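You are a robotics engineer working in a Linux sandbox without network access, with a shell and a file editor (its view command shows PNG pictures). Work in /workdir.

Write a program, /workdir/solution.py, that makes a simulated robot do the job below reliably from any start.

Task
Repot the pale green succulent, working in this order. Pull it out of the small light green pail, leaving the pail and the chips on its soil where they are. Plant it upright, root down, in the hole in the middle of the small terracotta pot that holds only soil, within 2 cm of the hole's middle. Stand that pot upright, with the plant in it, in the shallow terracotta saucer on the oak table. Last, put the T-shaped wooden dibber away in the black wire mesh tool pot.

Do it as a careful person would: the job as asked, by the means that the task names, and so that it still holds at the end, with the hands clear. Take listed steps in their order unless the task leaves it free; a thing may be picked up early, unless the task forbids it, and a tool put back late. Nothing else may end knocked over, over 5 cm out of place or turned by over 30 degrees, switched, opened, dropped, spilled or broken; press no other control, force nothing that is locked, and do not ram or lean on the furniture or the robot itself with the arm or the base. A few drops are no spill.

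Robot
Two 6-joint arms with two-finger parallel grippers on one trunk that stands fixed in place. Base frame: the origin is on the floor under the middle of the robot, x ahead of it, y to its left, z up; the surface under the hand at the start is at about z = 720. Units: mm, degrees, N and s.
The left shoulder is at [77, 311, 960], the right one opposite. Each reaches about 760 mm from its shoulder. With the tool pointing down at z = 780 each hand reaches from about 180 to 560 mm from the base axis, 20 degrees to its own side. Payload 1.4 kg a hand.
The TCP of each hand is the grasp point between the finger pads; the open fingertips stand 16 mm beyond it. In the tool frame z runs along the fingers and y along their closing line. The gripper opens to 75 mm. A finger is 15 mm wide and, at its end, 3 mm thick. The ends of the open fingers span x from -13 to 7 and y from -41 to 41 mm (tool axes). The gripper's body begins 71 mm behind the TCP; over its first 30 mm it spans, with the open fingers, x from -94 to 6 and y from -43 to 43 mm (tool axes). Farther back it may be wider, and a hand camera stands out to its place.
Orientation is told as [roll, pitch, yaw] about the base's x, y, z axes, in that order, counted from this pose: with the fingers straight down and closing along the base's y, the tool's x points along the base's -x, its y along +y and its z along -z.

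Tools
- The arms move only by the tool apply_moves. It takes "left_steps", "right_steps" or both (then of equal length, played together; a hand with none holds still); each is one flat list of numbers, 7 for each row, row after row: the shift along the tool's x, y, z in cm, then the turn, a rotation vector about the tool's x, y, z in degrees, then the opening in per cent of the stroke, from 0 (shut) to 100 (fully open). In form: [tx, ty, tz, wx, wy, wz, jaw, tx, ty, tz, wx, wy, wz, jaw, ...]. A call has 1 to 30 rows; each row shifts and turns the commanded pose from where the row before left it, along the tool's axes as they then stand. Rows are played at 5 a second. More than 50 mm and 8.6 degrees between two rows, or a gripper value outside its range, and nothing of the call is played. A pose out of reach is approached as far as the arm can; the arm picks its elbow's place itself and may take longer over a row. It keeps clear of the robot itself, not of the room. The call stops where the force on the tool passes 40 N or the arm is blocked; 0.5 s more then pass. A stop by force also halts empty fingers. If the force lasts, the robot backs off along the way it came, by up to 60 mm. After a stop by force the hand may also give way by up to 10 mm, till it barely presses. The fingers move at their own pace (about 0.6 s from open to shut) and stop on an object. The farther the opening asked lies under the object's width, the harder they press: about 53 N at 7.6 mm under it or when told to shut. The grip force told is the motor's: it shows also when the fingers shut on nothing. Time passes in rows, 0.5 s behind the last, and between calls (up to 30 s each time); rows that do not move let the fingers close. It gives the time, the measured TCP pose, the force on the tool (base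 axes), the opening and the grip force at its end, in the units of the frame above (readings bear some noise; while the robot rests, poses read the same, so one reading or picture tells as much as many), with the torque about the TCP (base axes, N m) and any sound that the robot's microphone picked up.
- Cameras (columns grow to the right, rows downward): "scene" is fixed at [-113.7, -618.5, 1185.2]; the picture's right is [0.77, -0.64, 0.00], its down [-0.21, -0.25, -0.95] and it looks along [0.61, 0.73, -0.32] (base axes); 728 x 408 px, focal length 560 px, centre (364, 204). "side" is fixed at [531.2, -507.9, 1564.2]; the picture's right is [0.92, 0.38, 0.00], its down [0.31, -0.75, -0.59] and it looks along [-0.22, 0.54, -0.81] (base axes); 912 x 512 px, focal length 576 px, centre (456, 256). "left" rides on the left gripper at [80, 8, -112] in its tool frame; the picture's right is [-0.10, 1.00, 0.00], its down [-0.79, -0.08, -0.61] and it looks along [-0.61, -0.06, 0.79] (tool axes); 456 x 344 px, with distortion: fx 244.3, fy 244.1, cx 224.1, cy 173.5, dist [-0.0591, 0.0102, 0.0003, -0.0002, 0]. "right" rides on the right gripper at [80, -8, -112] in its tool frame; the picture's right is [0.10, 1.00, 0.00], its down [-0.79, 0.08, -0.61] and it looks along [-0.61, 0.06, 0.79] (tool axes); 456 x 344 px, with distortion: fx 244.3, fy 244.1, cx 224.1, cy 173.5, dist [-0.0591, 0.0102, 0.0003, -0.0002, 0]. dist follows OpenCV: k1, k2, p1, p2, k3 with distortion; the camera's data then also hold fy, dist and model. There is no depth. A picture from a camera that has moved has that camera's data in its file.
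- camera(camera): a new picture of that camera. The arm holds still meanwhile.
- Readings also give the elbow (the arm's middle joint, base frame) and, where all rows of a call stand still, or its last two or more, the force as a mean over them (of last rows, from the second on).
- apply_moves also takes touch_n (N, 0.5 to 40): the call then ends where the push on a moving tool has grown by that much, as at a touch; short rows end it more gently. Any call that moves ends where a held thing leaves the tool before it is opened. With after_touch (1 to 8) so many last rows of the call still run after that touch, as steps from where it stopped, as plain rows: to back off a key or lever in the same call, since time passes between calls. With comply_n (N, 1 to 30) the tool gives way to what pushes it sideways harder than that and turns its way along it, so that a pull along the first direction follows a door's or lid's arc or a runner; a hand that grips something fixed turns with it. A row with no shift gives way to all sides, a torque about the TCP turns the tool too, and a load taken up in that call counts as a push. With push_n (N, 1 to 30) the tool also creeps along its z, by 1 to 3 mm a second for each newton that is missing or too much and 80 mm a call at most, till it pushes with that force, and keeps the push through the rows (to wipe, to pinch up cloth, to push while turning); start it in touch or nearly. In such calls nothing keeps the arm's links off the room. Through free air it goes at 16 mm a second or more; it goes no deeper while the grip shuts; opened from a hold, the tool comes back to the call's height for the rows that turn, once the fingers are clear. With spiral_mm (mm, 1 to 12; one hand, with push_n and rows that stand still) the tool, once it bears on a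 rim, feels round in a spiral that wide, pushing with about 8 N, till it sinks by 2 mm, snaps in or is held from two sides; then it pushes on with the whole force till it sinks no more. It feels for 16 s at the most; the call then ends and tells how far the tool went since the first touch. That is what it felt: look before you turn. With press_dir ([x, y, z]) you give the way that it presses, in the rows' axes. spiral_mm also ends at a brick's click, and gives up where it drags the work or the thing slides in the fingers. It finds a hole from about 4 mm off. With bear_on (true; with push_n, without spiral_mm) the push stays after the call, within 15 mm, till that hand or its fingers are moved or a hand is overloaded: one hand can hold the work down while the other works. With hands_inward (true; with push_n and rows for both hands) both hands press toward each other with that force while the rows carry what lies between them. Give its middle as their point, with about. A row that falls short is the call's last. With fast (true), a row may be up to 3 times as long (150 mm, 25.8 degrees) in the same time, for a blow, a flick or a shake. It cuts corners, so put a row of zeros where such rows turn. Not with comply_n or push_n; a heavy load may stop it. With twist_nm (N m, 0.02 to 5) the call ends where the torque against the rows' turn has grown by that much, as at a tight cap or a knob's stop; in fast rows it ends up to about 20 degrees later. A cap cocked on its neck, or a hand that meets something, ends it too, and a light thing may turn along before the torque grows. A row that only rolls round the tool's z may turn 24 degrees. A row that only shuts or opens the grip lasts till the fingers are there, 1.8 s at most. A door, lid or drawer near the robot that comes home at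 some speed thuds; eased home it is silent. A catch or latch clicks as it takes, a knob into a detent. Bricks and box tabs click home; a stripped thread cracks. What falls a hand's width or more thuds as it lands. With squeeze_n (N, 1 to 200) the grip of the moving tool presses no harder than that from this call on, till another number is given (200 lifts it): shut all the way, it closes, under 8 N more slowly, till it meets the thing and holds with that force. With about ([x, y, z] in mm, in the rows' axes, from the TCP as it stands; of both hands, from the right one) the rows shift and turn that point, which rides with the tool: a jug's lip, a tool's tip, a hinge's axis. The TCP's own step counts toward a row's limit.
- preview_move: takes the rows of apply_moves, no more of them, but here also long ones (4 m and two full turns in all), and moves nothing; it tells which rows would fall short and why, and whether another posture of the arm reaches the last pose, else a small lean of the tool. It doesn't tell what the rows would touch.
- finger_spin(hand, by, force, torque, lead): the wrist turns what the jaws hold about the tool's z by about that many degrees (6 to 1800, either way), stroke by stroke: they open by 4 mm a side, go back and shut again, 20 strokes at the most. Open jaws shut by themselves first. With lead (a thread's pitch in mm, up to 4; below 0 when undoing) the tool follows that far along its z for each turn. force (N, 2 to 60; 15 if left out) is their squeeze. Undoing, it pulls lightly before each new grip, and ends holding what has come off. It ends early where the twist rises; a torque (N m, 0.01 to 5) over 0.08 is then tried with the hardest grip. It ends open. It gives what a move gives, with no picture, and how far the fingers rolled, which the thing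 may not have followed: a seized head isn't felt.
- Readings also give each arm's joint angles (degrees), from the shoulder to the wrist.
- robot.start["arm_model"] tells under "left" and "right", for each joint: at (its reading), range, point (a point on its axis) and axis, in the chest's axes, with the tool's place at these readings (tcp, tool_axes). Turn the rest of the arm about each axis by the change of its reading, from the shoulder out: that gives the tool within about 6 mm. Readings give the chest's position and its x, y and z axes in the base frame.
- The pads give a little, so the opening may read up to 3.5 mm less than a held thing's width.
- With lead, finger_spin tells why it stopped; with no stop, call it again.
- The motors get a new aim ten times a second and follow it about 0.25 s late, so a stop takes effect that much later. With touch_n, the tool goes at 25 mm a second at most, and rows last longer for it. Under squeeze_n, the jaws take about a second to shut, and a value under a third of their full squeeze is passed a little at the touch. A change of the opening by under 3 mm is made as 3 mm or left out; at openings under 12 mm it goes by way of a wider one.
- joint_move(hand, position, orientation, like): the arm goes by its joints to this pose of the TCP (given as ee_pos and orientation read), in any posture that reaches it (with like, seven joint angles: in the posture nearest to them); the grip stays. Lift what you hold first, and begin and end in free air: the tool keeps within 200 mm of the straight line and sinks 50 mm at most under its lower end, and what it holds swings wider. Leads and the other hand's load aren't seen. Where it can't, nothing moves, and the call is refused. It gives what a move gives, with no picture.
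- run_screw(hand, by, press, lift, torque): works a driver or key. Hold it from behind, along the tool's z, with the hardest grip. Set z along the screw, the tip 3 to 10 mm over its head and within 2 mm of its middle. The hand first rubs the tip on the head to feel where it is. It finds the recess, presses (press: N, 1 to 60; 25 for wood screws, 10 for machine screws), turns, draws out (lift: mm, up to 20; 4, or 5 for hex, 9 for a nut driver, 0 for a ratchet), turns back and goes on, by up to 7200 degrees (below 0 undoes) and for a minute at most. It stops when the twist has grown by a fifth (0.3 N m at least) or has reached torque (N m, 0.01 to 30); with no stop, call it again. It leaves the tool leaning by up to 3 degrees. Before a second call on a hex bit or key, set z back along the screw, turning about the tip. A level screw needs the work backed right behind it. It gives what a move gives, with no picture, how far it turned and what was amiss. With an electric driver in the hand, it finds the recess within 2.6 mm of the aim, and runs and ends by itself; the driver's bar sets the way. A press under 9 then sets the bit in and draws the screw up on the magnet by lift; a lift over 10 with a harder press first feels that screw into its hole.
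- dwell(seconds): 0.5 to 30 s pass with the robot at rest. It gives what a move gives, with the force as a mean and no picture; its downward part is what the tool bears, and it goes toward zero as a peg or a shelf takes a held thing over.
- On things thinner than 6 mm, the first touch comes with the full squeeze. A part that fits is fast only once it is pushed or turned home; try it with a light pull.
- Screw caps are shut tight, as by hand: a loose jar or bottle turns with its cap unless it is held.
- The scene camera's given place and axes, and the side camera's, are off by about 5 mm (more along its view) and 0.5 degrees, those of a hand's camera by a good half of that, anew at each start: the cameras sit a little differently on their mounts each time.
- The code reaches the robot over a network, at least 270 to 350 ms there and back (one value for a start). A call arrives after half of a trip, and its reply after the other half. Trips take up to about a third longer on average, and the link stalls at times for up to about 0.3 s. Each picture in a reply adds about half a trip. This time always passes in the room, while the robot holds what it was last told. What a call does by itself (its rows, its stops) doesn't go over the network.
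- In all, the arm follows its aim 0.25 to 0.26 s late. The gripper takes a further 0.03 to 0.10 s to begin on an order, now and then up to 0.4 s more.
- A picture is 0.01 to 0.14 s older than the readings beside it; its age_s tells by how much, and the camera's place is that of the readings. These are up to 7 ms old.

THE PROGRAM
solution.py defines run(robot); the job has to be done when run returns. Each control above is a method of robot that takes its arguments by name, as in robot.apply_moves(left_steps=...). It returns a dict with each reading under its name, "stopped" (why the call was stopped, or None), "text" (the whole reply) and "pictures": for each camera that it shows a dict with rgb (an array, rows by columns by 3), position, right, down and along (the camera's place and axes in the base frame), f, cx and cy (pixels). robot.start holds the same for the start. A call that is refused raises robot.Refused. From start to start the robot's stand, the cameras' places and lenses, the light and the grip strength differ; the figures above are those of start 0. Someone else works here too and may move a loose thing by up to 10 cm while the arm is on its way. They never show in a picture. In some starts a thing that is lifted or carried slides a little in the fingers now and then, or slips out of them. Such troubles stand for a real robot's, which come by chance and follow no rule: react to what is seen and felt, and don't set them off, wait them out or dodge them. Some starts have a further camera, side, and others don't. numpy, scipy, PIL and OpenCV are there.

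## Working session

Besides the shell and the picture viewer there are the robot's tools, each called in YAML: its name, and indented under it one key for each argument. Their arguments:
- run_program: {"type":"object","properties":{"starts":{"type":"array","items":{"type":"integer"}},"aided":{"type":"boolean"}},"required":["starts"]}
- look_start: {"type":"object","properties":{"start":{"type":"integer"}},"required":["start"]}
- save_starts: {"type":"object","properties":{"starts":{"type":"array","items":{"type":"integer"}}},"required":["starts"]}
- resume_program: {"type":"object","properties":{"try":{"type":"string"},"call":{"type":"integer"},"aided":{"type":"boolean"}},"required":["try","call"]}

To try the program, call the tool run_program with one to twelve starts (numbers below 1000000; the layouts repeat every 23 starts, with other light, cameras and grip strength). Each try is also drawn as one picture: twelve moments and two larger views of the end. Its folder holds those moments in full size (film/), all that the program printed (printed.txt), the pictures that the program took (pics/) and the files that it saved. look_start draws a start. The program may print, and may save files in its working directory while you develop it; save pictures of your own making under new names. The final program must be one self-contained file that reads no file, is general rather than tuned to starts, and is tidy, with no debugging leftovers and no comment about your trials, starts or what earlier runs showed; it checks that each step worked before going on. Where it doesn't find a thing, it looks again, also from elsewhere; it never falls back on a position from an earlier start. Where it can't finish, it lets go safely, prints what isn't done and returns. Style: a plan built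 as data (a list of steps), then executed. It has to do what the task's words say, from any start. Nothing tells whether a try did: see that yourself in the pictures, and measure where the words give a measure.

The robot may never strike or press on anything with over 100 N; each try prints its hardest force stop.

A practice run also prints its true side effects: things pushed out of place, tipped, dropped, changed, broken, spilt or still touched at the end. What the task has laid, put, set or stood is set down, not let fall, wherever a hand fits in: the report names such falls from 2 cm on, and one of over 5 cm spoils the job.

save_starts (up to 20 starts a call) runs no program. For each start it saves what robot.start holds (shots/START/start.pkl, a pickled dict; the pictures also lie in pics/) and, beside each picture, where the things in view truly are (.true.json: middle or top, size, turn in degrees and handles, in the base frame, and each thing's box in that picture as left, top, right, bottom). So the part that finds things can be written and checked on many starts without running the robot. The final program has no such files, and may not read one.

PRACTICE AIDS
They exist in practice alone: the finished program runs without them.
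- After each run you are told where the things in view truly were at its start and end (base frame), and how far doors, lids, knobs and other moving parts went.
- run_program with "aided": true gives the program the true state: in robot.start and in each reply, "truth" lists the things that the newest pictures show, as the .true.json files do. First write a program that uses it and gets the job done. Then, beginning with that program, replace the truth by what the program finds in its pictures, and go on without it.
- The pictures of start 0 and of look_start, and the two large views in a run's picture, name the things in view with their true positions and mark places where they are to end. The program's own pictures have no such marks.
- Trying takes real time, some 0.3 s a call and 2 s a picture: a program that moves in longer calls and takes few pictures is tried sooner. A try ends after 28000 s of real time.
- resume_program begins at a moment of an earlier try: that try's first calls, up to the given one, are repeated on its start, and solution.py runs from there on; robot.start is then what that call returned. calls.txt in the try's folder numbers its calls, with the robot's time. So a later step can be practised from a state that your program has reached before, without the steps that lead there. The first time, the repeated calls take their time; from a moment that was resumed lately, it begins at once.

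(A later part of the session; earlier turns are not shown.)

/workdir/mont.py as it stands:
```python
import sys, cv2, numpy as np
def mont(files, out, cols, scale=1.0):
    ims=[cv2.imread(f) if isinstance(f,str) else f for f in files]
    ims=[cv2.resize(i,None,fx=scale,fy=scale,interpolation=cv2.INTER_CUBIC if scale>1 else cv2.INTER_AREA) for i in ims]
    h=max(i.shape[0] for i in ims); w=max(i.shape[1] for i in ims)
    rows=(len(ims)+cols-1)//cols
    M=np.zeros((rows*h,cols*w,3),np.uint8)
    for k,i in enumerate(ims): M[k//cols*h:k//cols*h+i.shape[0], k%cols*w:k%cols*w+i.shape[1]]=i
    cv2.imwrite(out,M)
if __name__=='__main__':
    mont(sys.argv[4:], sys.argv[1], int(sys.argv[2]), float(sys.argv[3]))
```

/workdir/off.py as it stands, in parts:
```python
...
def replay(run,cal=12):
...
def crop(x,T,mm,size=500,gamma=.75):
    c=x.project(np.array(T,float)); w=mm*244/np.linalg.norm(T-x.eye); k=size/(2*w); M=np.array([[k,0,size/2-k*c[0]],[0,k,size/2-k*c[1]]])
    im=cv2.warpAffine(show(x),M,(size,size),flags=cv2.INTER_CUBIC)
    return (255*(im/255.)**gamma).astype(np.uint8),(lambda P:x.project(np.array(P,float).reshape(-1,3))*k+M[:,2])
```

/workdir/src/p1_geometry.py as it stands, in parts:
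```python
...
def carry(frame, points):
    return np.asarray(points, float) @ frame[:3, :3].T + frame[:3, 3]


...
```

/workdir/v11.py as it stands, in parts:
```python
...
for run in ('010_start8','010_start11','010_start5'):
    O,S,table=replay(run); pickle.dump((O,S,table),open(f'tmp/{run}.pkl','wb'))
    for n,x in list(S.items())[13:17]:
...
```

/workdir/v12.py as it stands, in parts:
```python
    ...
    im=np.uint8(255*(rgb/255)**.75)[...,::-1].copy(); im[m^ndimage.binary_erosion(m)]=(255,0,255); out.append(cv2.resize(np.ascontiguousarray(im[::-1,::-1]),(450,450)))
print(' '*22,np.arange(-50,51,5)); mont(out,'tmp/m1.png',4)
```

run_program:
  starts: [5,8]
  aided: true

```text
start 5: the program ran to its end; ended at 139 s after 89 calls; force stops 0; side effects: pale echeveria is still touched; picture: runs/011_start5/film.png
truly, at the start (base frame, mm): green pail middle [500.0, 200.0, 752.0], turned -90.0 degrees; pale green succulent middle [497.0, 200.0, 773.0], turned -90.0 degrees; planting hole in the small terracotta pot top [350.0, 0.0, 749.0], turned -90.0 degrees; small terracotta pot middle [350.0, 0.0, 753.0], turned -90.0 degrees; plant saucer middle [290.0, -160.0, 734.0], turned -90.0 degrees; wooden dibber middle [430.0, -127.0, 726.0], turned -90.0 degrees; wire mesh tool pot middle [520.0, -200.0, 769.0], turned -90.0 degrees; white planted pot middle [477.0, 108.0, 784.0], turned -90.0 degrees; round terracotta planter middle [573.0, 17.0, 795.0], turned -90.0 degrees; lime succulent middle [639.0, 618.0, 893.0], turned -90.0 degrees; coir tuft middle [515.0, 224.0, 771.0], turned 173.0 degrees; black glazed pot middle [640.0, 620.0, 866.0], turned -90.0 degrees; dry leaf middle [589.0, -110.0, 722.0], turned -54.0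 degrees; leaf brush middle [445.0, -360.0, 725.0], turned -87.0 degrees
truly, at the end (base frame, mm): green pail middle [499.0, 193.0, 752.0], turned -71.0 degrees; pale green succulent middle [491.0, 186.0, 792.0], turned -115.0 degrees; planting hole in the small terracotta pot top [350.0, 0.0, 749.0], turned -90.0 degrees; small terracotta pot middle [350.0, 0.0, 753.0], turned -90.0 degrees; plant saucer middle [290.0, -160.0, 734.0], turned -90.0 degrees; wooden dibber middle [430.0, -127.0, 726.0], turned -90.0 degrees; wire mesh tool pot middle [520.0, -200.0, 769.0], turned -90.0 degrees; bark chip middle [475.0, 183.0, 771.0], turned -68.0 degrees; bark chip middle [471.0, 206.0, 771.0], turned -79.0 degrees; bark chip middle [489.0, 213.0, 771.0], turned -37.0 degrees; withered leaf middle [492.0, 162.0, 771.0], turned -175.0 degrees; bark chip middle [502.0, 218.0, 771.0], turned -132.0 degrees; coir tuft middle [511.0, 221.0, 771.0], turned -162.0 degrees; red-edged succulent middle [586.0, 203.0, 809.0], turned -90.0 degrees; white planted pot middle [476.0, 104.0, 784.0], turned -87.0 degrees; pebble middle [585.0, 249.0, 800.0], turned -168.0 degrees

start 8: the program ran to its end; ended at 255 s after 155 calls; force stops 0; side effects: none; picture: runs/011_start8/film.png
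truly, at the start (base frame, mm): green pail middle [500.0, 200.0, 752.0], turned -90.0 degrees; pale green succulent middle [497.0, 200.0, 773.0], turned -90.0 degrees; planting hole in the small terracotta pot top [350.0, 0.0, 749.0], turned -90.0 degrees; small terracotta pot middle [350.0, 0.0, 753.0], turned -90.0 degrees; plant saucer middle [290.0, -160.0, 734.0], turned -90.0 degrees; wooden dibber middle [430.0, -127.0, 726.0], turned -90.0 degrees; wire mesh tool pot middle [520.0, -200.0, 769.0], turned -90.0 degrees; white planted pot middle [477.0, 108.0, 784.0], turned -90.0 degrees; round terracotta planter middle [573.0, 17.0, 795.0], turned -90.0 degrees; lime succulent middle [639.0, 618.0, 893.0], turned -90.0 degrees; dry leaf middle [589.0, -110.0, 722.0], turned -54.0 degrees; leaf brush middle [445.0, -360.0, 725.0], turned -87.0 degrees; black glazed pot middle [640.0, 620.0, 866.0], turned -90.0 degrees
truly, at the end (base frame, mm): green pail middle [497.0, 200.0, 752.0], turned -89.0 degrees; pale green succulent middle [494.0, 199.0, 774.0], turned -81.0 degrees; planting hole in the small terracotta pot top [350.0, 0.0, 749.0], turned -90.0 degrees; small terracotta pot middle [350.0, 0.0, 753.0], turned -90.0 degrees; plant saucer middle [290.0, -160.0, 734.0], turned -90.0 degrees; wooden dibber middle [430.0, -127.0, 726.0], turned -90.0 degrees; wire mesh tool pot middle [520.0, -200.0, 769.0], turned -90.0 degrees; bark chip middle [474.0, 185.0, 772.0], turned -49.0 degrees; withered leaf middle [480.0, 173.0, 771.0], turned 156.0 degrees; bark chip middle [477.0, 221.0, 771.0], turned -107.0 degrees; bark chip middle [513.0, 180.0, 771.0], turned -65.0 degrees; bark chip middle [492.0, 227.0, 771.0], turned -58.0 degrees; bark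 chip middle [510.0, 172.0, 771.0], turned -125.0 degrees; bark chip middle [523.0, 187.0, 771.0], turned -122.0 degrees; red-edged succulent middle [586.0, 203.0, 809.0], turned -90.0 degrees; white planted pot middle [477.0, 108.0, 784.0], turned -90.0 degrees
```

```bash
cd /workdir; for s in 5 8; do echo == $s; sed -n '/^table/,$p' runs/011_start$s/dev.txt | cut -c1-220; done
```

```text
== 5
table 720.7855219470429 [ 0.2  0.1  0.7  3.2 -0.3  2.9 -0.3  1.3  0.6 -0.3 -0.2 -0.4] [-0.   0.9  0.5  0.3 -1.4  1.9  0.3 -1.3 -0.6 -0.2 -0.1 -0.2]
pail [495.5 203.5 720.8] ([500.0, 200.0, 752.0], 0, -90.0)
(20, 15, 54, 0) [494.  197.1 719.5] [-0.6 -1.3 -0.7] [-1.1 -1.5 -1.7] w 45.3 45.3 stall 19.8 ([497.0, 199.0, 773.0], 0, -88.0) (0, -88.0) (0, -88.0) None
(20, 15, 56, 0) [493.8 196.8 719.9] [0.1 0.6 8.5] [0.8 3.1 5.5] w 25.1 0.3 stall 10.0 ([495.0, 196.0, 774.0], 6, -135.0) (0, -133.0) (0, -133.0) None
(20, 15, 56, 2) [495.5 192.4 719.8] [ 0.6 -0.8  0.3] [ 0.1 -0.1 -0.5] w 44.0 38.1 stall 12.8 ([500.0, 188.0, 773.0], 0, -113.0) (6, -115.0) (13, -115.0) None
== 8
table 719.8786914133095 [-0.1  0.2  0.   1.2 -1.5 -0.6  0.4  0.2 -0.6 -0.1 -0.2 -0.3] [ 0.3  1.1  0.3 -1.6  0.  -0.2 -0.4 -0.2  0.6 -0.2  0.1 -0.2]
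pail [497.1 203.3 719.9] ([500.0, 200.0, 752.0], 0, -90.0)
(14, 15, 56, 0) [492.2 198.8 720.3] [ 0.4  0.5 -0.3] [-1.1  0.8 -2.4] w 44.9 44.5 stall 19.8 ([497.0, 200.0, 773.0], 0, -90.0) (0, -90.0) (0, -90.0) None
(26, 15, 56, 0) [492.4 199.8 720.3] [ 0.2 -0.9  1.4] [-1.5 -1.3 -1.8] w 46.6 46.6 stall 19.9 ([497.0, 199.0, 773.0], 0, -89.0) (0, -89.0) (0, -89.0) None
(20, 10, 56, 0) [491.4 199.3 720.5] [ 0.7 -1.   1.7] [ 0.1 -0.9  0.6] w 44.5 44.5 stall 19.8 ([495.0, 199.0, 773.0], 0, -89.0) (0, -89.0) (0, -89.0) None
(20, 10, 58, 0) [489.9 197.6 720.4] [-1.2  0.6 -2. ] [-1.2  0.7 -3.1] w 44.9 44.9 stall 18.5 ([494.0, 200.0, 774.0], 0, -89.0) (0, -90.0) (0, -90.0) None
(26, 15, 58, 0) [489.6 197.4 720.4] [-0.1 -0.1  0.4] [ 0.1 -0.2 -0.8] w 44.9 44.9 stall 18.9 ([494.0, 199.0, 774.0], 1, -80.0) (1, -80.0) (0, -81.0) None
(26, 15, 60, 0) [489.9 198.8 720.9] [-0.5 -0.7 -0.3] [-0.5 -0.6 -0.4] w 44.9 44.9 stall 18.7 ([494.0, 200.0, 774.0], 0, -80.0) (0, -80.0) (0, -81.0) None
```

```bash
cd /workdir && cat > v14.py <<'EOF'
from off import *
out=[]
for run,idx in (('011_start5',(13,14,15,16,18,19,20,21)),('011_start8',(38,39,40,41))):
    O,S,table=replay(run); pickle.dump((O,S,table),open(f'tmp/{run}.pkl','wb')); L=list(S.items())
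    for n,x in [L[i] for i in idx]:
        im,pr=crop(x,carry(x.tool,[0,0,20.]),45,450); cv2.putText(im,run[4:]+' %d %s'%(n,x.tag),(5,20),0,.7,(0,255,255),2); out.append(im)
mont(out,'tmp/m1.png',4)
EOF
rm -f tmp/m1.png; python3 v14.py
```

```text
(no output)
```

View /workdir/tmp/m1.png

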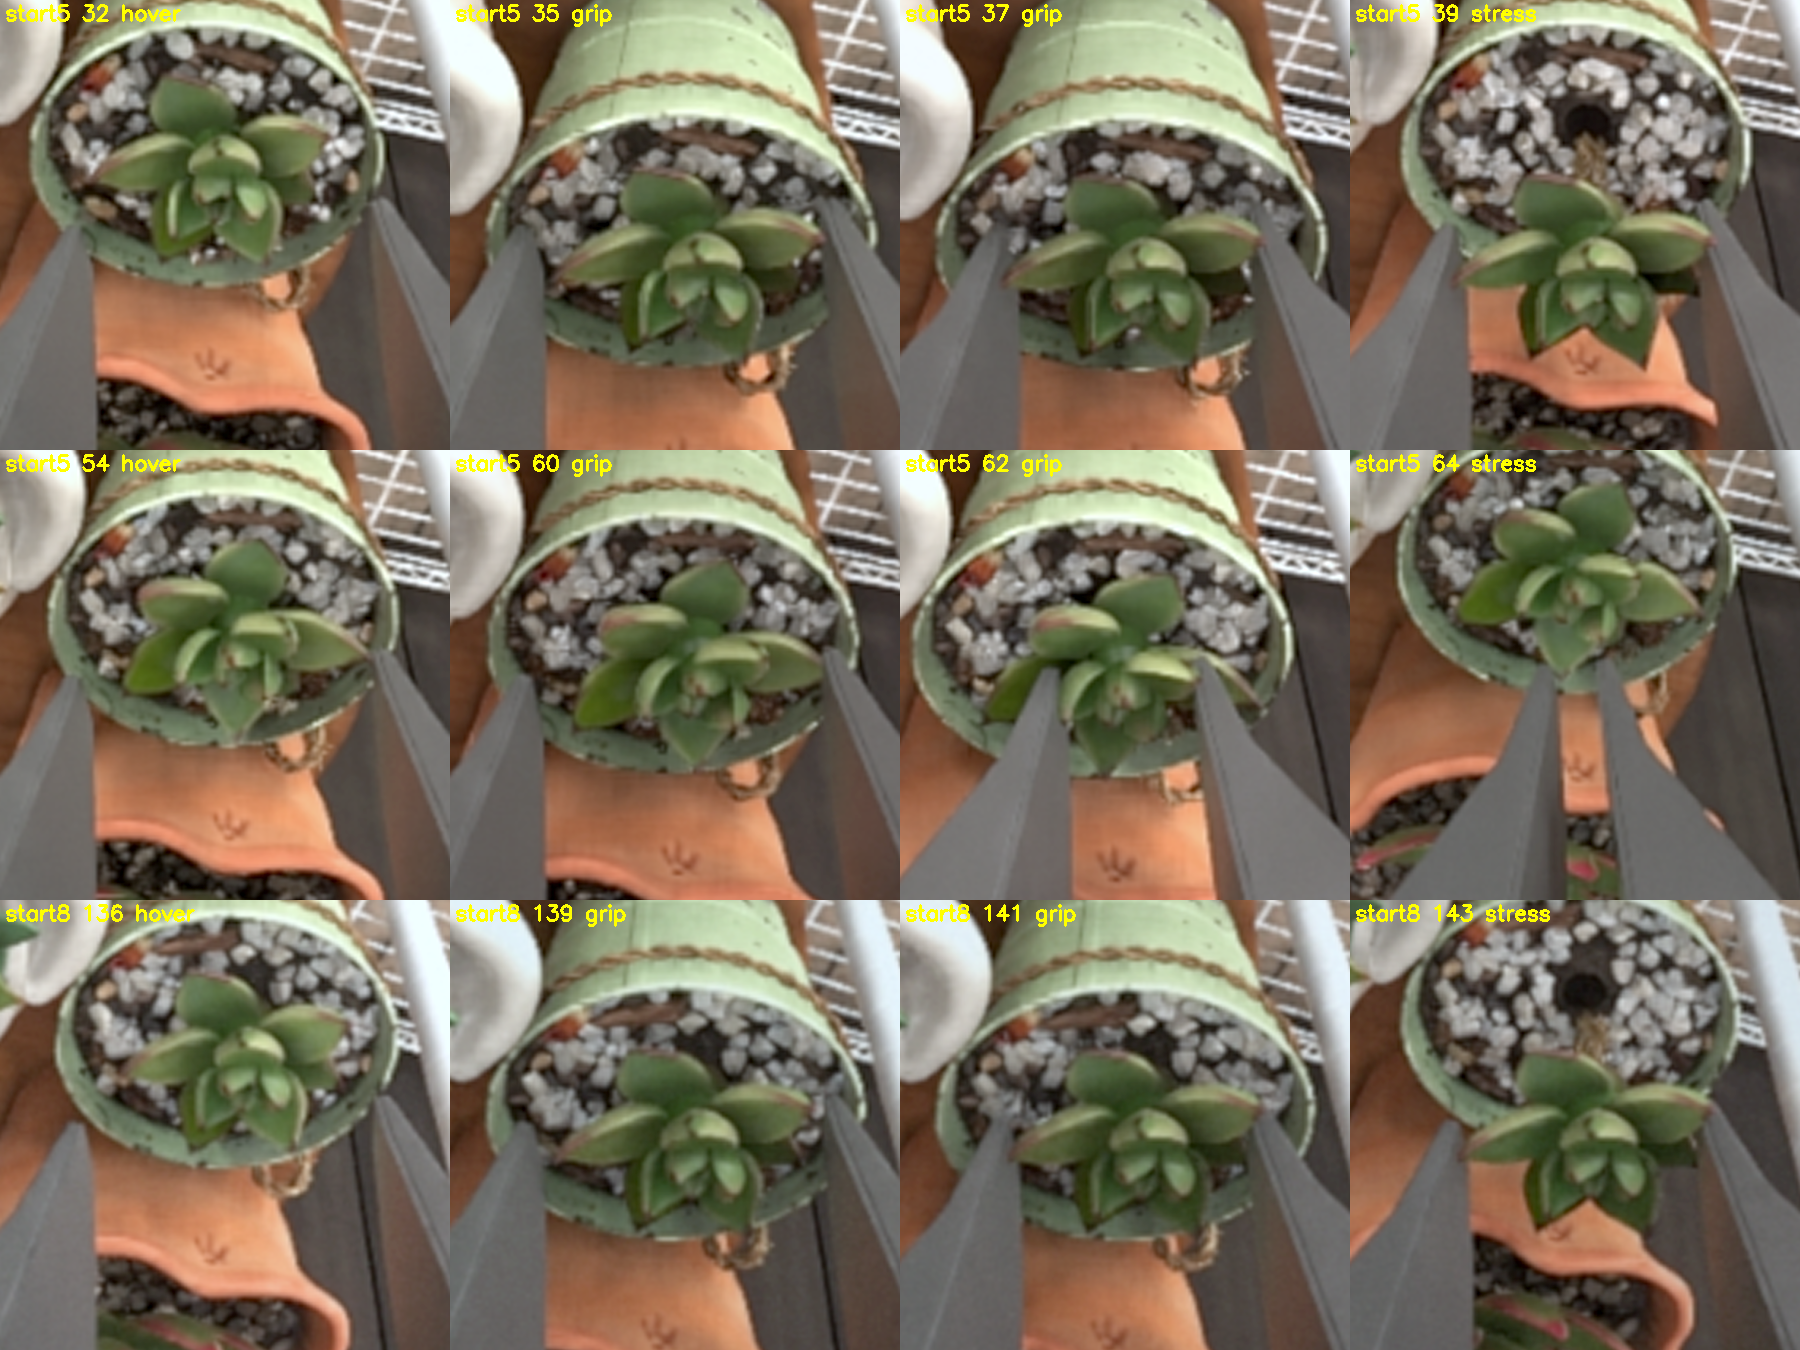

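```bash
cd /workdir; ls; cat src/p1_geometry.py src/p5_arm.py
```

```text
a1.py
ba.pkl
ba.py
body.py
camlib.py
dev_head.py
dev_ids.py
exp1.py
exp2.py
exp3.py
exp4.py
exp5.py
exp_head.py
lib0.py
lib1.py
mont.py
off.py
pics
reach.py
runs
shots
solution.py
src
start0
summ.py
t1.py
t10.py
t11.py
t2.py
t3.py
t4.py
t5.py
t6.py
t7.py
t8.py
t9.py
tmp
v1.py
v10.py
v11.py
v12.py
v13.py
v14.py
v2.py
v3.py
v4.py
v5.py
v6.py
v7.py
v8.py
v9.py
"""Repot the succulent, stand its pot in the saucer and put the dibber away.

Lengths are in mm and angles in degrees; poses are 4 x 4 matrices in the base frame.
The arms' readings are some degrees off, so each arm first calibrates itself from the
pictures of its own camera. Every thing is then measured again just before it is touched.
"""
import itertools
from dataclasses import dataclass

import cv2
import numpy as np
from scipy import ndimage
from scipy.optimize import least_squares
from scipy.spatial.transform import Rotation

# ------------------------------------------------------------------------------ geometry

UP = np.array([0.0, 0.0, 1.0])
FINGERS_DOWN = np.diag([-1.0, 1.0, -1.0])


def unit(v):
    return v / np.maximum(np.linalg.norm(v, axis=-1, keepdims=True), 1e-9)


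def turn(vector):
    """The rotation matrix of a rotation vector."""
    return cv2.Rodrigues(np.radians(np.asarray(vector, float)))[0]


def turn_of(matrix):
    return Rotation.from_matrix(matrix).as_rotvec(degrees=True)


def heading(angle):
    return np.array([np.cos(np.radians(angle)), np.sin(np.radians(angle)), 0.0])


def bearing(vector):
    return np.degrees(np.arctan2(vector[1], vector[0]))


def pose(position=(0.0, 0.0, 0.0), axes=np.eye(3)):
    frame = np.eye(4)
    frame[:3, :3], frame[:3, 3] = axes, position
    return frame


def inverse(frame):
    return pose(-frame[:3, :3].T @ frame[:3, 3], frame[:3, :3].T)


def carry(frame, points):
    return np.asarray(points, float) @ frame[:3, :3].T + frame[:3, 3]


def moved(frame, shift):
    return pose(frame[:3, 3] + shift, frame[:3, :3])


def subdivided(frames, length, angle):
    """The poses after the first along straight lines through frames, in steps no larger than given."""
    steps = []
    for before, after in zip(frames, frames[1:]):
        shift, swing = after[:3, 3] - before[:3, 3], turn_of(after[:3, :3] @ before[:3, :3].T)
        count = 1 + int(max(np.linalg.norm(shift) / length, np.linalg.norm(swing) / angle))
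        steps += [pose(before[:3, 3] + share * shift, turn(share * swing) @ before[:3, :3])
                  for share in np.arange(1, count + 1) / count]
    return steps


def tool_axes(azimuth, lean=0.0, roll=0.0):
    """Fingers down, rolled about the vertical, then leant so that they point toward azimuth."""
    return turn(UP * azimuth) @ turn([0, -lean, 0]) @ turn(UP * roll) @ FINGERS_DOWN


class Chain:
    """Forward and inverse kinematics of one arm, in terms of its joint readings."""

    def __init__(self, start, side):
        model = start["arm_model"][side]
        chest = pose(start["chest position"], np.array(start["chest axes"]).T)
        self.used = [i for i, (low, high) in enumerate(model["range"]) if high > low]
        self.home = np.array(model["at"])[self.used]
        self.limits = np.array(model["range"])[self.used]
        self.points = carry(chest, model["point"])[self.used]
        self.axes = unit(np.array(model["axis"])[self.used] @ chest[:3, :3].T)
        axes = Rotation.from_matrix(np.array(model["tool_axes"]).T).as_matrix()
        self.tool = chest @ pose(model["tcp"], axes)

    def links(self, joints):
        """The tool's pose, and each joint's axis and a point on it."""
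        frame, axes, points = np.eye(4), [], []
        for axis, point, angle in zip(self.axes, self.points, joints - self.home):
            axes.append(frame[:3, :3] @ axis)
            points.append(carry(frame, point))
            rotation = turn(axis * angle)
            frame = frame @ pose(point - rotation @ point, rotation)
        return frame @ self.tool, np.array(axes), np.array(points)

    def forward(self, joints):
        return self.links(joints)[0]

    def solve(self, target, joints, margin=0.0):
        """The joints nearest to a pose, and how far they leave the tool from it."""
        low, high = self.limits[:, 0] + margin, self.limits[:, 1] - margin
        for _ in range(40):
            frame, axes, points = self.links(joints)
            error = np.r_[target[:3, 3] - frame[:3, 3],
                          3 * turn_of(target[:3, :3] @ frame[:3, :3].T)]
            if np.abs(error).max() < 0.01:
                break
            slopes = np.c_[np.radians(np.cross(axes, frame[:3, 3] - points)), 3 * axes].T
            step = np.linalg.solve(slopes.T @ slopes + 0.02 * np.eye(6), slopes.T @ error)
            joints = np.clip(joints + step * min(1, 20 / np.abs(step).max()), low, high)
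        return joints, np.abs(error).max()


# ------------------------------------------------------------------------------ moving an arm


class Trouble(Exception):
    """A step did not go as planned."""


class Arm:
    """One arm, moved by true poses. Friction makes each joint trail its aim, so the aim leads."""

    PLAY = np.array([0.22, 0.8, 0.6, 0.45, 0.35, 0.35])

    def __init__(self, robot, side):
        self.robot, self.side = robot, side
        self.optics = Optics(robot.start, side)
        self.chain = self.optics.chain
        self.shoulder = self.chain.points[0]
        self.joints = self.chain.home
        self.leads = np.array([-self.PLAY, self.PLAY])
        self.jaw = STROKE
        self.note(robot.start)
        self.aim = self.told

    @property
    def tool(self):
        return self.optics.tool_at(self.joints)

    def note(self, reply):
        axes = Rotation.from_euler("xyz", reply[f"{self.side}_orientation"], degrees=True).as_matrix()
        self.told = pose(reply[f"{self.side}_ee_pos"], axes @ FINGERS_DOWN)
        self.joints = self.chain.solve(self.told, self.joints)[0]
        self.opening = reply[f"{self.side}_gripper_width"]
        self.force = np.array(reply[f"{self.side}_contact_force"])

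    def facing(self, position, lean=0.0, roll=0.0):
        """A pose whose fingers lean away from the shoulder."""
        return pose(position, tool_axes(bearing(position - self.shoulder), lean, roll))

    def reaches(self, target):
        near = np.array([bearing(target[:3, 3] - self.shoulder), 35, 90, 55, 90, 0])
        return self.optics.joints_for(target, near, margin=4)[1] < 0.1

    def jump(self, target):
        """Goes by the joints, which also tells exactly what pose is commanded."""
        self.aim = self.chain.forward(self.optics.joints_for(target, self.joints)[0])
        angles = Rotation.from_matrix(self.aim[:3, :3] @ FINGERS_DOWN).as_euler("xyz", degrees=True)
        self.note(self.robot.joint_move(hand=self.side, position=self.aim[:3, 3].tolist(),
                                        orientation=angles.tolist()))

    def path(self, targets, speed):
        """The joints at each row, along straight lines through the targets."""
        joints = self.joints
        for between in subdivided([self.tool, *targets], speed / 5, speed / 25):
            joints, miss = self.optics.joints_for(between, joints)
            if miss > 3:
                raise Trouble(f"the {self.side} arm can't reach {between[:3, 3].round()}")
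            yield joints

    def play(self, aims, **options):
        """Sends commanded poses as rows. Returns why the arm was stopped, or None."""
        aims = subdivided([self.aim, *aims], 45, 8)
        for first in range(0, len(aims), 30):
            batch, rows = [self.aim] + aims[first:first + 30], []
            for before, after in zip(batch, batch[1:]):
                step = inverse(before) @ after
                rows += [*step[:3, 3] / 10, *turn_of(step[:3, :3]), 100 * self.jaw / STROKE]
            reply = self.robot.apply_moves(**{f"{self.side}_steps": [float(x) for x in rows]}, **options)
            self.note(reply)
            self.aim = batch[-1]
            if reply["stopped"]:
                # The commanded pose is now the measured one, or the nearest to it on the rows' line.
                line = [self.told] if "measured" in reply["stopped"] else subdivided(batch, 0.3, 1)
                self.aim = min(line, key=lambda aim: np.linalg.norm((aim - self.told)[:3]))
                return reply["stopped"]
        return None

    def lead(self):
        return self.chain.solve(self.aim, self.joints)[0] - self.joints

    def move(self, *targets, speed=140, free=True, **options):
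        """Moves through the targets. Only a move that isn't free may meet something and be stopped."""
        lead, anchor = self.lead(), self.joints
        rising, travel, aims = np.zeros(6, int), np.zeros(6), []
        for joints in self.path(targets, speed):
            moving = np.abs(joints - anchor) > 0.06
            now_rising = np.where(moving, joints > anchor, rising)
            travel = travel * (now_rising == rising) + moving * np.abs(joints - anchor)
            rising, anchor = now_rising, np.where(moving, joints, anchor)
            lead = np.where(moving, self.leads[rising, range(6)], lead)
            aims.append(self.chain.forward(joints + lead))
        stopped = self.play(aims + aims[-1:], **options)
        if stopped and free:
            raise Trouble(f"the {self.side} arm was {stopped}")
        if free:
            self.leads[rising, range(6)] += 0.5 * np.clip(self.lead() - lead, -0.6, 0.6) * (travel > 0.5)
        return stopped

    def settle(self, target, within=1.0, speed=60):
        """Moves to a pose and corrects what friction leaves over. Heights count half."""
        for _ in range(6):
            self.move(target, speed=speed)
            if np.linalg.norm((target - self.tool)[:3, 3] * [1, 1, 0.5]) < within:
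                break

    def set_jaw(self, opening, squeeze=200):
        self.jaw = float(np.clip(opening, 0, STROKE))
        self.play([self.aim] * (5 if self.jaw == 0 else 2), squeeze_n=squeeze)

    def shoot(self):
        picture = self.robot.camera(camera=self.side)["pictures"][self.side]
        return Shot(picture, self.optics, self.joints, self.opening)
```

```bash
cd /workdir; cat src/p2_camera.py
```

```text
# ------------------------------------------------------------------------------ hand cameras

# The outline of a finger: z in the tool frame, its thickness there, and x of its slanted back.
FINGER_FRONT = 7.0
FINGER_Z = np.array([14, 10, 5, 0, -5, -10, -15, -20, -25, -30, -35, -40, -45, -50.0])
FINGER_THICKNESS = np.array([2.2, 3.4, 4.3, 5.2, 6.1, 6.9, 8.3, 10.3, 12.4, 14.4, 16.5, 18.6, 20.7, 22.6])
FINGER_BACK = np.array([-4.3, -8.4, -12.7, -16.6, -20.3, -23.0, -26.5, -28.9, -32.7, -36.5])
FINGERTIP = 16.0
STROKE = 75.0

# Mixes of red, green and blue.
BRIGHT = (0.5, 0.35, 0.15)
RED = (1.0, 0.0, 0.0)
WARM = (1.0, 0.0, -1.0)
GREEN = (-0.5, 1.0, -0.5)


def finger_outlines(opening):
    """The edges that the hand's camera sees against the room, with the way out of the finger."""
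    back_z = FINGER_Z[:len(FINGER_BACK)]
    for side in (-1, 1):
        front = np.broadcast_arrays(FINGER_FRONT, side * (opening / 2 + FINGER_THICKNESS), FINGER_Z)
        yield np.stack(front, 1), side
        yield np.stack(np.broadcast_arrays(FINGER_BACK, side * opening / 2, back_z), 1), -side


class Optics:
    """What is known of one arm's errors: joint offsets, shift of its foot and camera mount."""

    # The usual size of: six joint offsets, the foot's shift, the camera's turn on its mount.
    SPREAD = np.array([0.7, 1.0, 0.6, 4.0, 1.5, 2.5, 2.5, 2.5, 2.5, 0.3, 0.3, 0.4])

    def __init__(self, start, side):
        self.chain = Chain(start, side)
        self.told_mount = inverse(self.chain.tool) @ camera_pose(start["pictures"][side])
        self.mount_shift = np.zeros(3)
        self.set_errors(np.zeros(12))

    def set_errors(self, errors):
        self.errors, self.offsets = errors, errors[:6]
        ahead = np.array([0.0, 30.0, 80.0, 70.0, 90.0, 0.0])
        drift = self.chain.forward(ahead + self.offsets) - self.chain.forward(ahead)
        self.foot = pose(errors[6:9] - drift[:3, 3])

    def mount(self):
        axes = turn(self.errors[9:]) @ self.told_mount[:3, :3]
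        return pose(self.told_mount[:3, 3] + self.mount_shift, axes)

    def tool_at(self, joints):
        """Where the tool truly is at these joint readings."""
        return self.foot @ self.chain.forward(joints + self.offsets)

    def joints_for(self, target, near, margin=0.0):
        joints, miss = self.chain.solve(inverse(self.foot) @ target, near + self.offsets, margin)
        return joints - self.offsets, miss


def camera_pose(picture):
    axes = np.array([picture["right"], picture["down"], picture["along"]]).T
    return pose(picture["position"], Rotation.from_matrix(axes).as_matrix())


class Shot:
    """A picture of a hand's camera, white-balanced on the grey gripper."""

    def __init__(self, picture, optics, joints, opening):
        self.optics, self.opening = optics, opening
        self.focal = np.array([picture["f"], picture.get("fy", picture["f"])])
        self.centre = np.array([picture["cx"], picture["cy"]])
        self.distortion = np.array(picture.get("dist", np.zeros(5)), float)
        told = camera_pose(picture) @ inverse(optics.told_mount)
        self.joints = optics.chain.solve(told, joints)[0]
        self.rgb = picture["rgb"].astype(np.float32)
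        self.locate()
        body = self.fill(self.project_tool(list(itertools.product([0], [-25, 25], [-75, -95]))))
        grey = np.median(self.rgb[body > 0], axis=0)
        self.rgb *= grey.mean() / grey
        self.mask_gripper()

    def locate(self):
        self.tool = self.optics.tool_at(self.joints)
        self.camera = self.tool @ self.optics.mount()
        self.eye = self.camera[:3, 3]

    def mask_gripper(self):
        """Sets self.free: where the picture shows the room and not the gripper."""
        half = self.opening / 2
        parts = [list(itertools.product([10, -30], [-max(half + 28, 52), max(half + 28, 52)], [-60, -95]))]
        for side in (-1, 1):
            tip = [(7, half, 17), (7, half + 3, 17), (-4, half, 16)]
            waist = [(7, half, -12), (7, half + 7.5, -12), (-25, half, -12)]
            foot = [(7, half, -60), (7, half + 27, -60), (-62, half, -60)]
            parts += [np.array(corners) * [1, side, 1] for corners in (tip + waist, waist + foot)]
        hidden = np.max([self.fill(self.project_tool(part)) for part in parts], axis=0)
        self.free = 1 - cv2.dilate(hidden, np.ones((7, 7), np.uint8))
        self.free[:2] = self.free[-2:] = self.free[:, :2] = self.free[:, -2:] = 0

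    def fill(self, pixels):
        hull = cv2.convexHull(np.round(pixels).astype(np.int32))
        return cv2.fillConvexPoly(np.zeros(self.rgb.shape[:2], np.uint8), hull, 1)

    def pixels(self, points):
        """Where points given in the camera's frame appear."""
        flat = np.clip(points[..., :2] / np.maximum(points[..., 2:], 1.0), -1.8, 1.8)
        x, y = flat[..., 0], flat[..., 1]
        k1, k2, p1, p2, k3 = self.distortion
        r2 = x * x + y * y
        gain = 1 + r2 * (k1 + r2 * (k2 + r2 * k3))
        bent = [x * gain + 2 * p1 * x * y + p2 * (r2 + 2 * x * x),
                y * gain + 2 * p2 * x * y + p1 * (r2 + 2 * y * y)]
        return np.stack(bent, -1) * self.focal + self.centre

    def project(self, points):
        return self.pixels(carry(inverse(self.camera), points))

    def project_tool(self, points):
        return self.pixels(carry(inverse(self.optics.mount()), points))

    def rays(self, pixels):
        """Unit directions through pixels, in the camera's frame."""
        lens = np.array([[self.focal[0], 0, self.centre[0]], [0, self.focal[1], self.centre[1]], [0, 0, 1]])
        flat = cv2.undistortPoints(np.asarray(pixels, float).reshape(-1, 1, 2), lens, self.distortion)[:, 0]
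        return unit(np.c_[flat, np.ones(len(flat))])

    def on_plane(self, pixels, height):
        rays = self.rays(pixels) @ self.camera[:3, :3].T
        return self.eye + rays * ((height - self.eye[2]) / np.minimum(rays[:, 2:], -0.05))

    def channel(self, mix):
        return self.rgb @ np.float32(mix)

    def sees(self, pixels):
        return sample(self.free, pixels, cv2.INTER_NEAREST) > 0


def sample(image, pixels, method=cv2.INTER_LINEAR):
    grid = np.float32(pixels).reshape(-1, pixels.shape[-2], 2)
    return cv2.remap(image, grid, None, method).reshape(pixels.shape[:-1] + image.shape[2:])


def find_edges(image, pixels, normals, reach):
    """Along each normal, the place within reach where the image rises most, and that rise."""
    steps = np.arange(-reach - 3, reach + 3.1, 0.5)
    profile = sample(image, pixels[:, None] + steps[:, None] * normals[:, None], cv2.INTER_CUBIC)
    slope = 2 * ndimage.gaussian_filter1d(profile, 1.6, order=1)[:, 5:-5]
    steps = steps[5:-5]
    best = 1 + (slope * np.exp(-0.5 * (steps / (1.2 * reach)) ** 2))[:, 1:-1].argmax(1)
    before, peak, after = (slope[np.arange(len(best)), best + k] for k in (-1, 0, 1))
    nudge = np.clip(0.5 * (after - before) / np.maximum(2 * peak - before - after, 1e-3), -1, 1)
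    return pixels + (steps[best] + 0.5 * nudge)[:, None] * normals, peak


def calibrate_mount(optics, shots):
    """Shifts the camera on its mount till the fingers' outline falls where the pictures show it."""
    shots = [shot for shot in shots if shot.opening > STROKE - 5]
    for reach in (14, 8, 4, 2.5, 2):
        points, found, normals = [], [], []
        for shot in shots:
            warm = shot.channel(WARM)
            for outline, way in finger_outlines(shot.opening):
                pixels = shot.project_tool(outline)
                normal = unit(np.gradient(pixels, axis=0)[:, ::-1] * [1, -1])
                normal *= way * np.sign(normal[:, :1])
                edge, rise = find_edges(warm, pixels, normal, reach)
                clear = (rise > 8) & (np.abs(sample(warm, edge - 4 * normal)) < 15)
                points.append(outline[clear])
                found.append(edge[clear])
                normals.append(normal[clear])
        points, found, normals = map(np.concatenate, (points, found, normals))

        def misses(shift):
            optics.mount_shift = shift
            return np.r_[((shots[0].project_tool(points) - found) * normals).sum(1), shift / 10]

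        optics.mount_shift = least_squares(misses, optics.mount_shift, loss="cauchy", f_scale=reach / 5).x


def keypoints(shot):
    """Rays to the picture's distinct spots, and their descriptions."""
    grey = np.clip(shot.channel(BRIGHT), 0, 255).astype(np.uint8)
    grey, free = (cv2.resize(image, None, fx=1.5, fy=1.5) for image in (grey, shot.free))
    free = cv2.erode(free, np.ones((9, 9), np.uint8))
    spots, looks = cv2.SIFT_create(1500, contrastThreshold=0.012).detectAndCompute(grey, free)
    pixels = (np.array([spot.pt for spot in spots]) + 0.25) / 1.5 - 0.5
    return shot.rays(pixels), np.sqrt(looks / looks.sum(1, keepdims=True))


def match_spots(shots):
    """Pairs of rays to the same spot: index and ray of the one shot, index and ray of the other."""
    spots = [keypoints(shot) for shot in shots]
    matches = []
    for i, j in itertools.combinations(range(len(shots)), 2):
        if np.linalg.norm(shots[i].eye - shots[j].eye) < 25:
            continue
        likeness = spots[i][1] @ spots[j][1].T
        partner = likeness.argmax(1)
        second, first = np.partition(likeness, -2, axis=1)[:, -2:].T
        sure = (likeness.argmax(0)[partner] == np.arange(len(partner))) & (1 - first < 0.6 * (1 - second))
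        if sure.sum() >= 12:
            matches.append((np.full(sure.sum(), i), spots[i][0][sure],
                            np.full(sure.sum(), j), spots[j][0][partner[sure]]))
    return [np.concatenate(column) for column in zip(*matches)]


def cross_rays(shots, matches):
    """Where matched rays come closest, by how many pixels they miss, and their parallax."""
    i, ray_i, j, ray_j = matches
    cameras = np.array([shot.camera for shot in shots])
    a, b = (np.einsum("nij,nj->ni", cameras[k, :3, :3], ray) for k, ray in ((i, ray_i), (j, ray_j)))
    base = cameras[j, :3, 3] - cameras[i, :3, 3]
    across = np.cross(a, b)
    lever = np.sqrt((np.cross(base, a) ** 2).sum(1) + (np.cross(base, b) ** 2).sum(1))
    miss = shots[0].focal[0] * (across * base).sum(1) / lever
    distance = (np.cross(base, b) * across).sum(1) / np.maximum((across ** 2).sum(1), 1e-9)
    return cameras[i, :3, 3] + a * distance[:, None], miss, np.linalg.norm(across, axis=1)


def calibrate_joints(optics, shots):
    """Finds both arms' errors from spots seen in several shots. Returns those spots' places."""
    matches = match_spots(shots)

    def misses(scaled, tolerance):
        for each, part in zip(optics, scaled.reshape(len(optics), -1)):
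            each.set_errors(part * Optics.SPREAD)
        for shot in shots:
            shot.locate()
        miss = cross_rays(shots, matches)[1] / tolerance
        return np.r_[0.5 * np.sign(miss) * np.sqrt(np.log1p(miss ** 2)), scaled]

    scaled = np.concatenate([each.errors / Optics.SPREAD for each in optics])
    for tolerance in (6.0, 2.0, 0.7):
        scaled = least_squares(misses, scaled, args=(tolerance,), max_nfev=12, ftol=1e-4).x
    misses(scaled, 1.0)
    places, miss, parallax = cross_rays(shots, matches)
    return places[(np.abs(miss) < 0.8) & (parallax > 0.15)]
```

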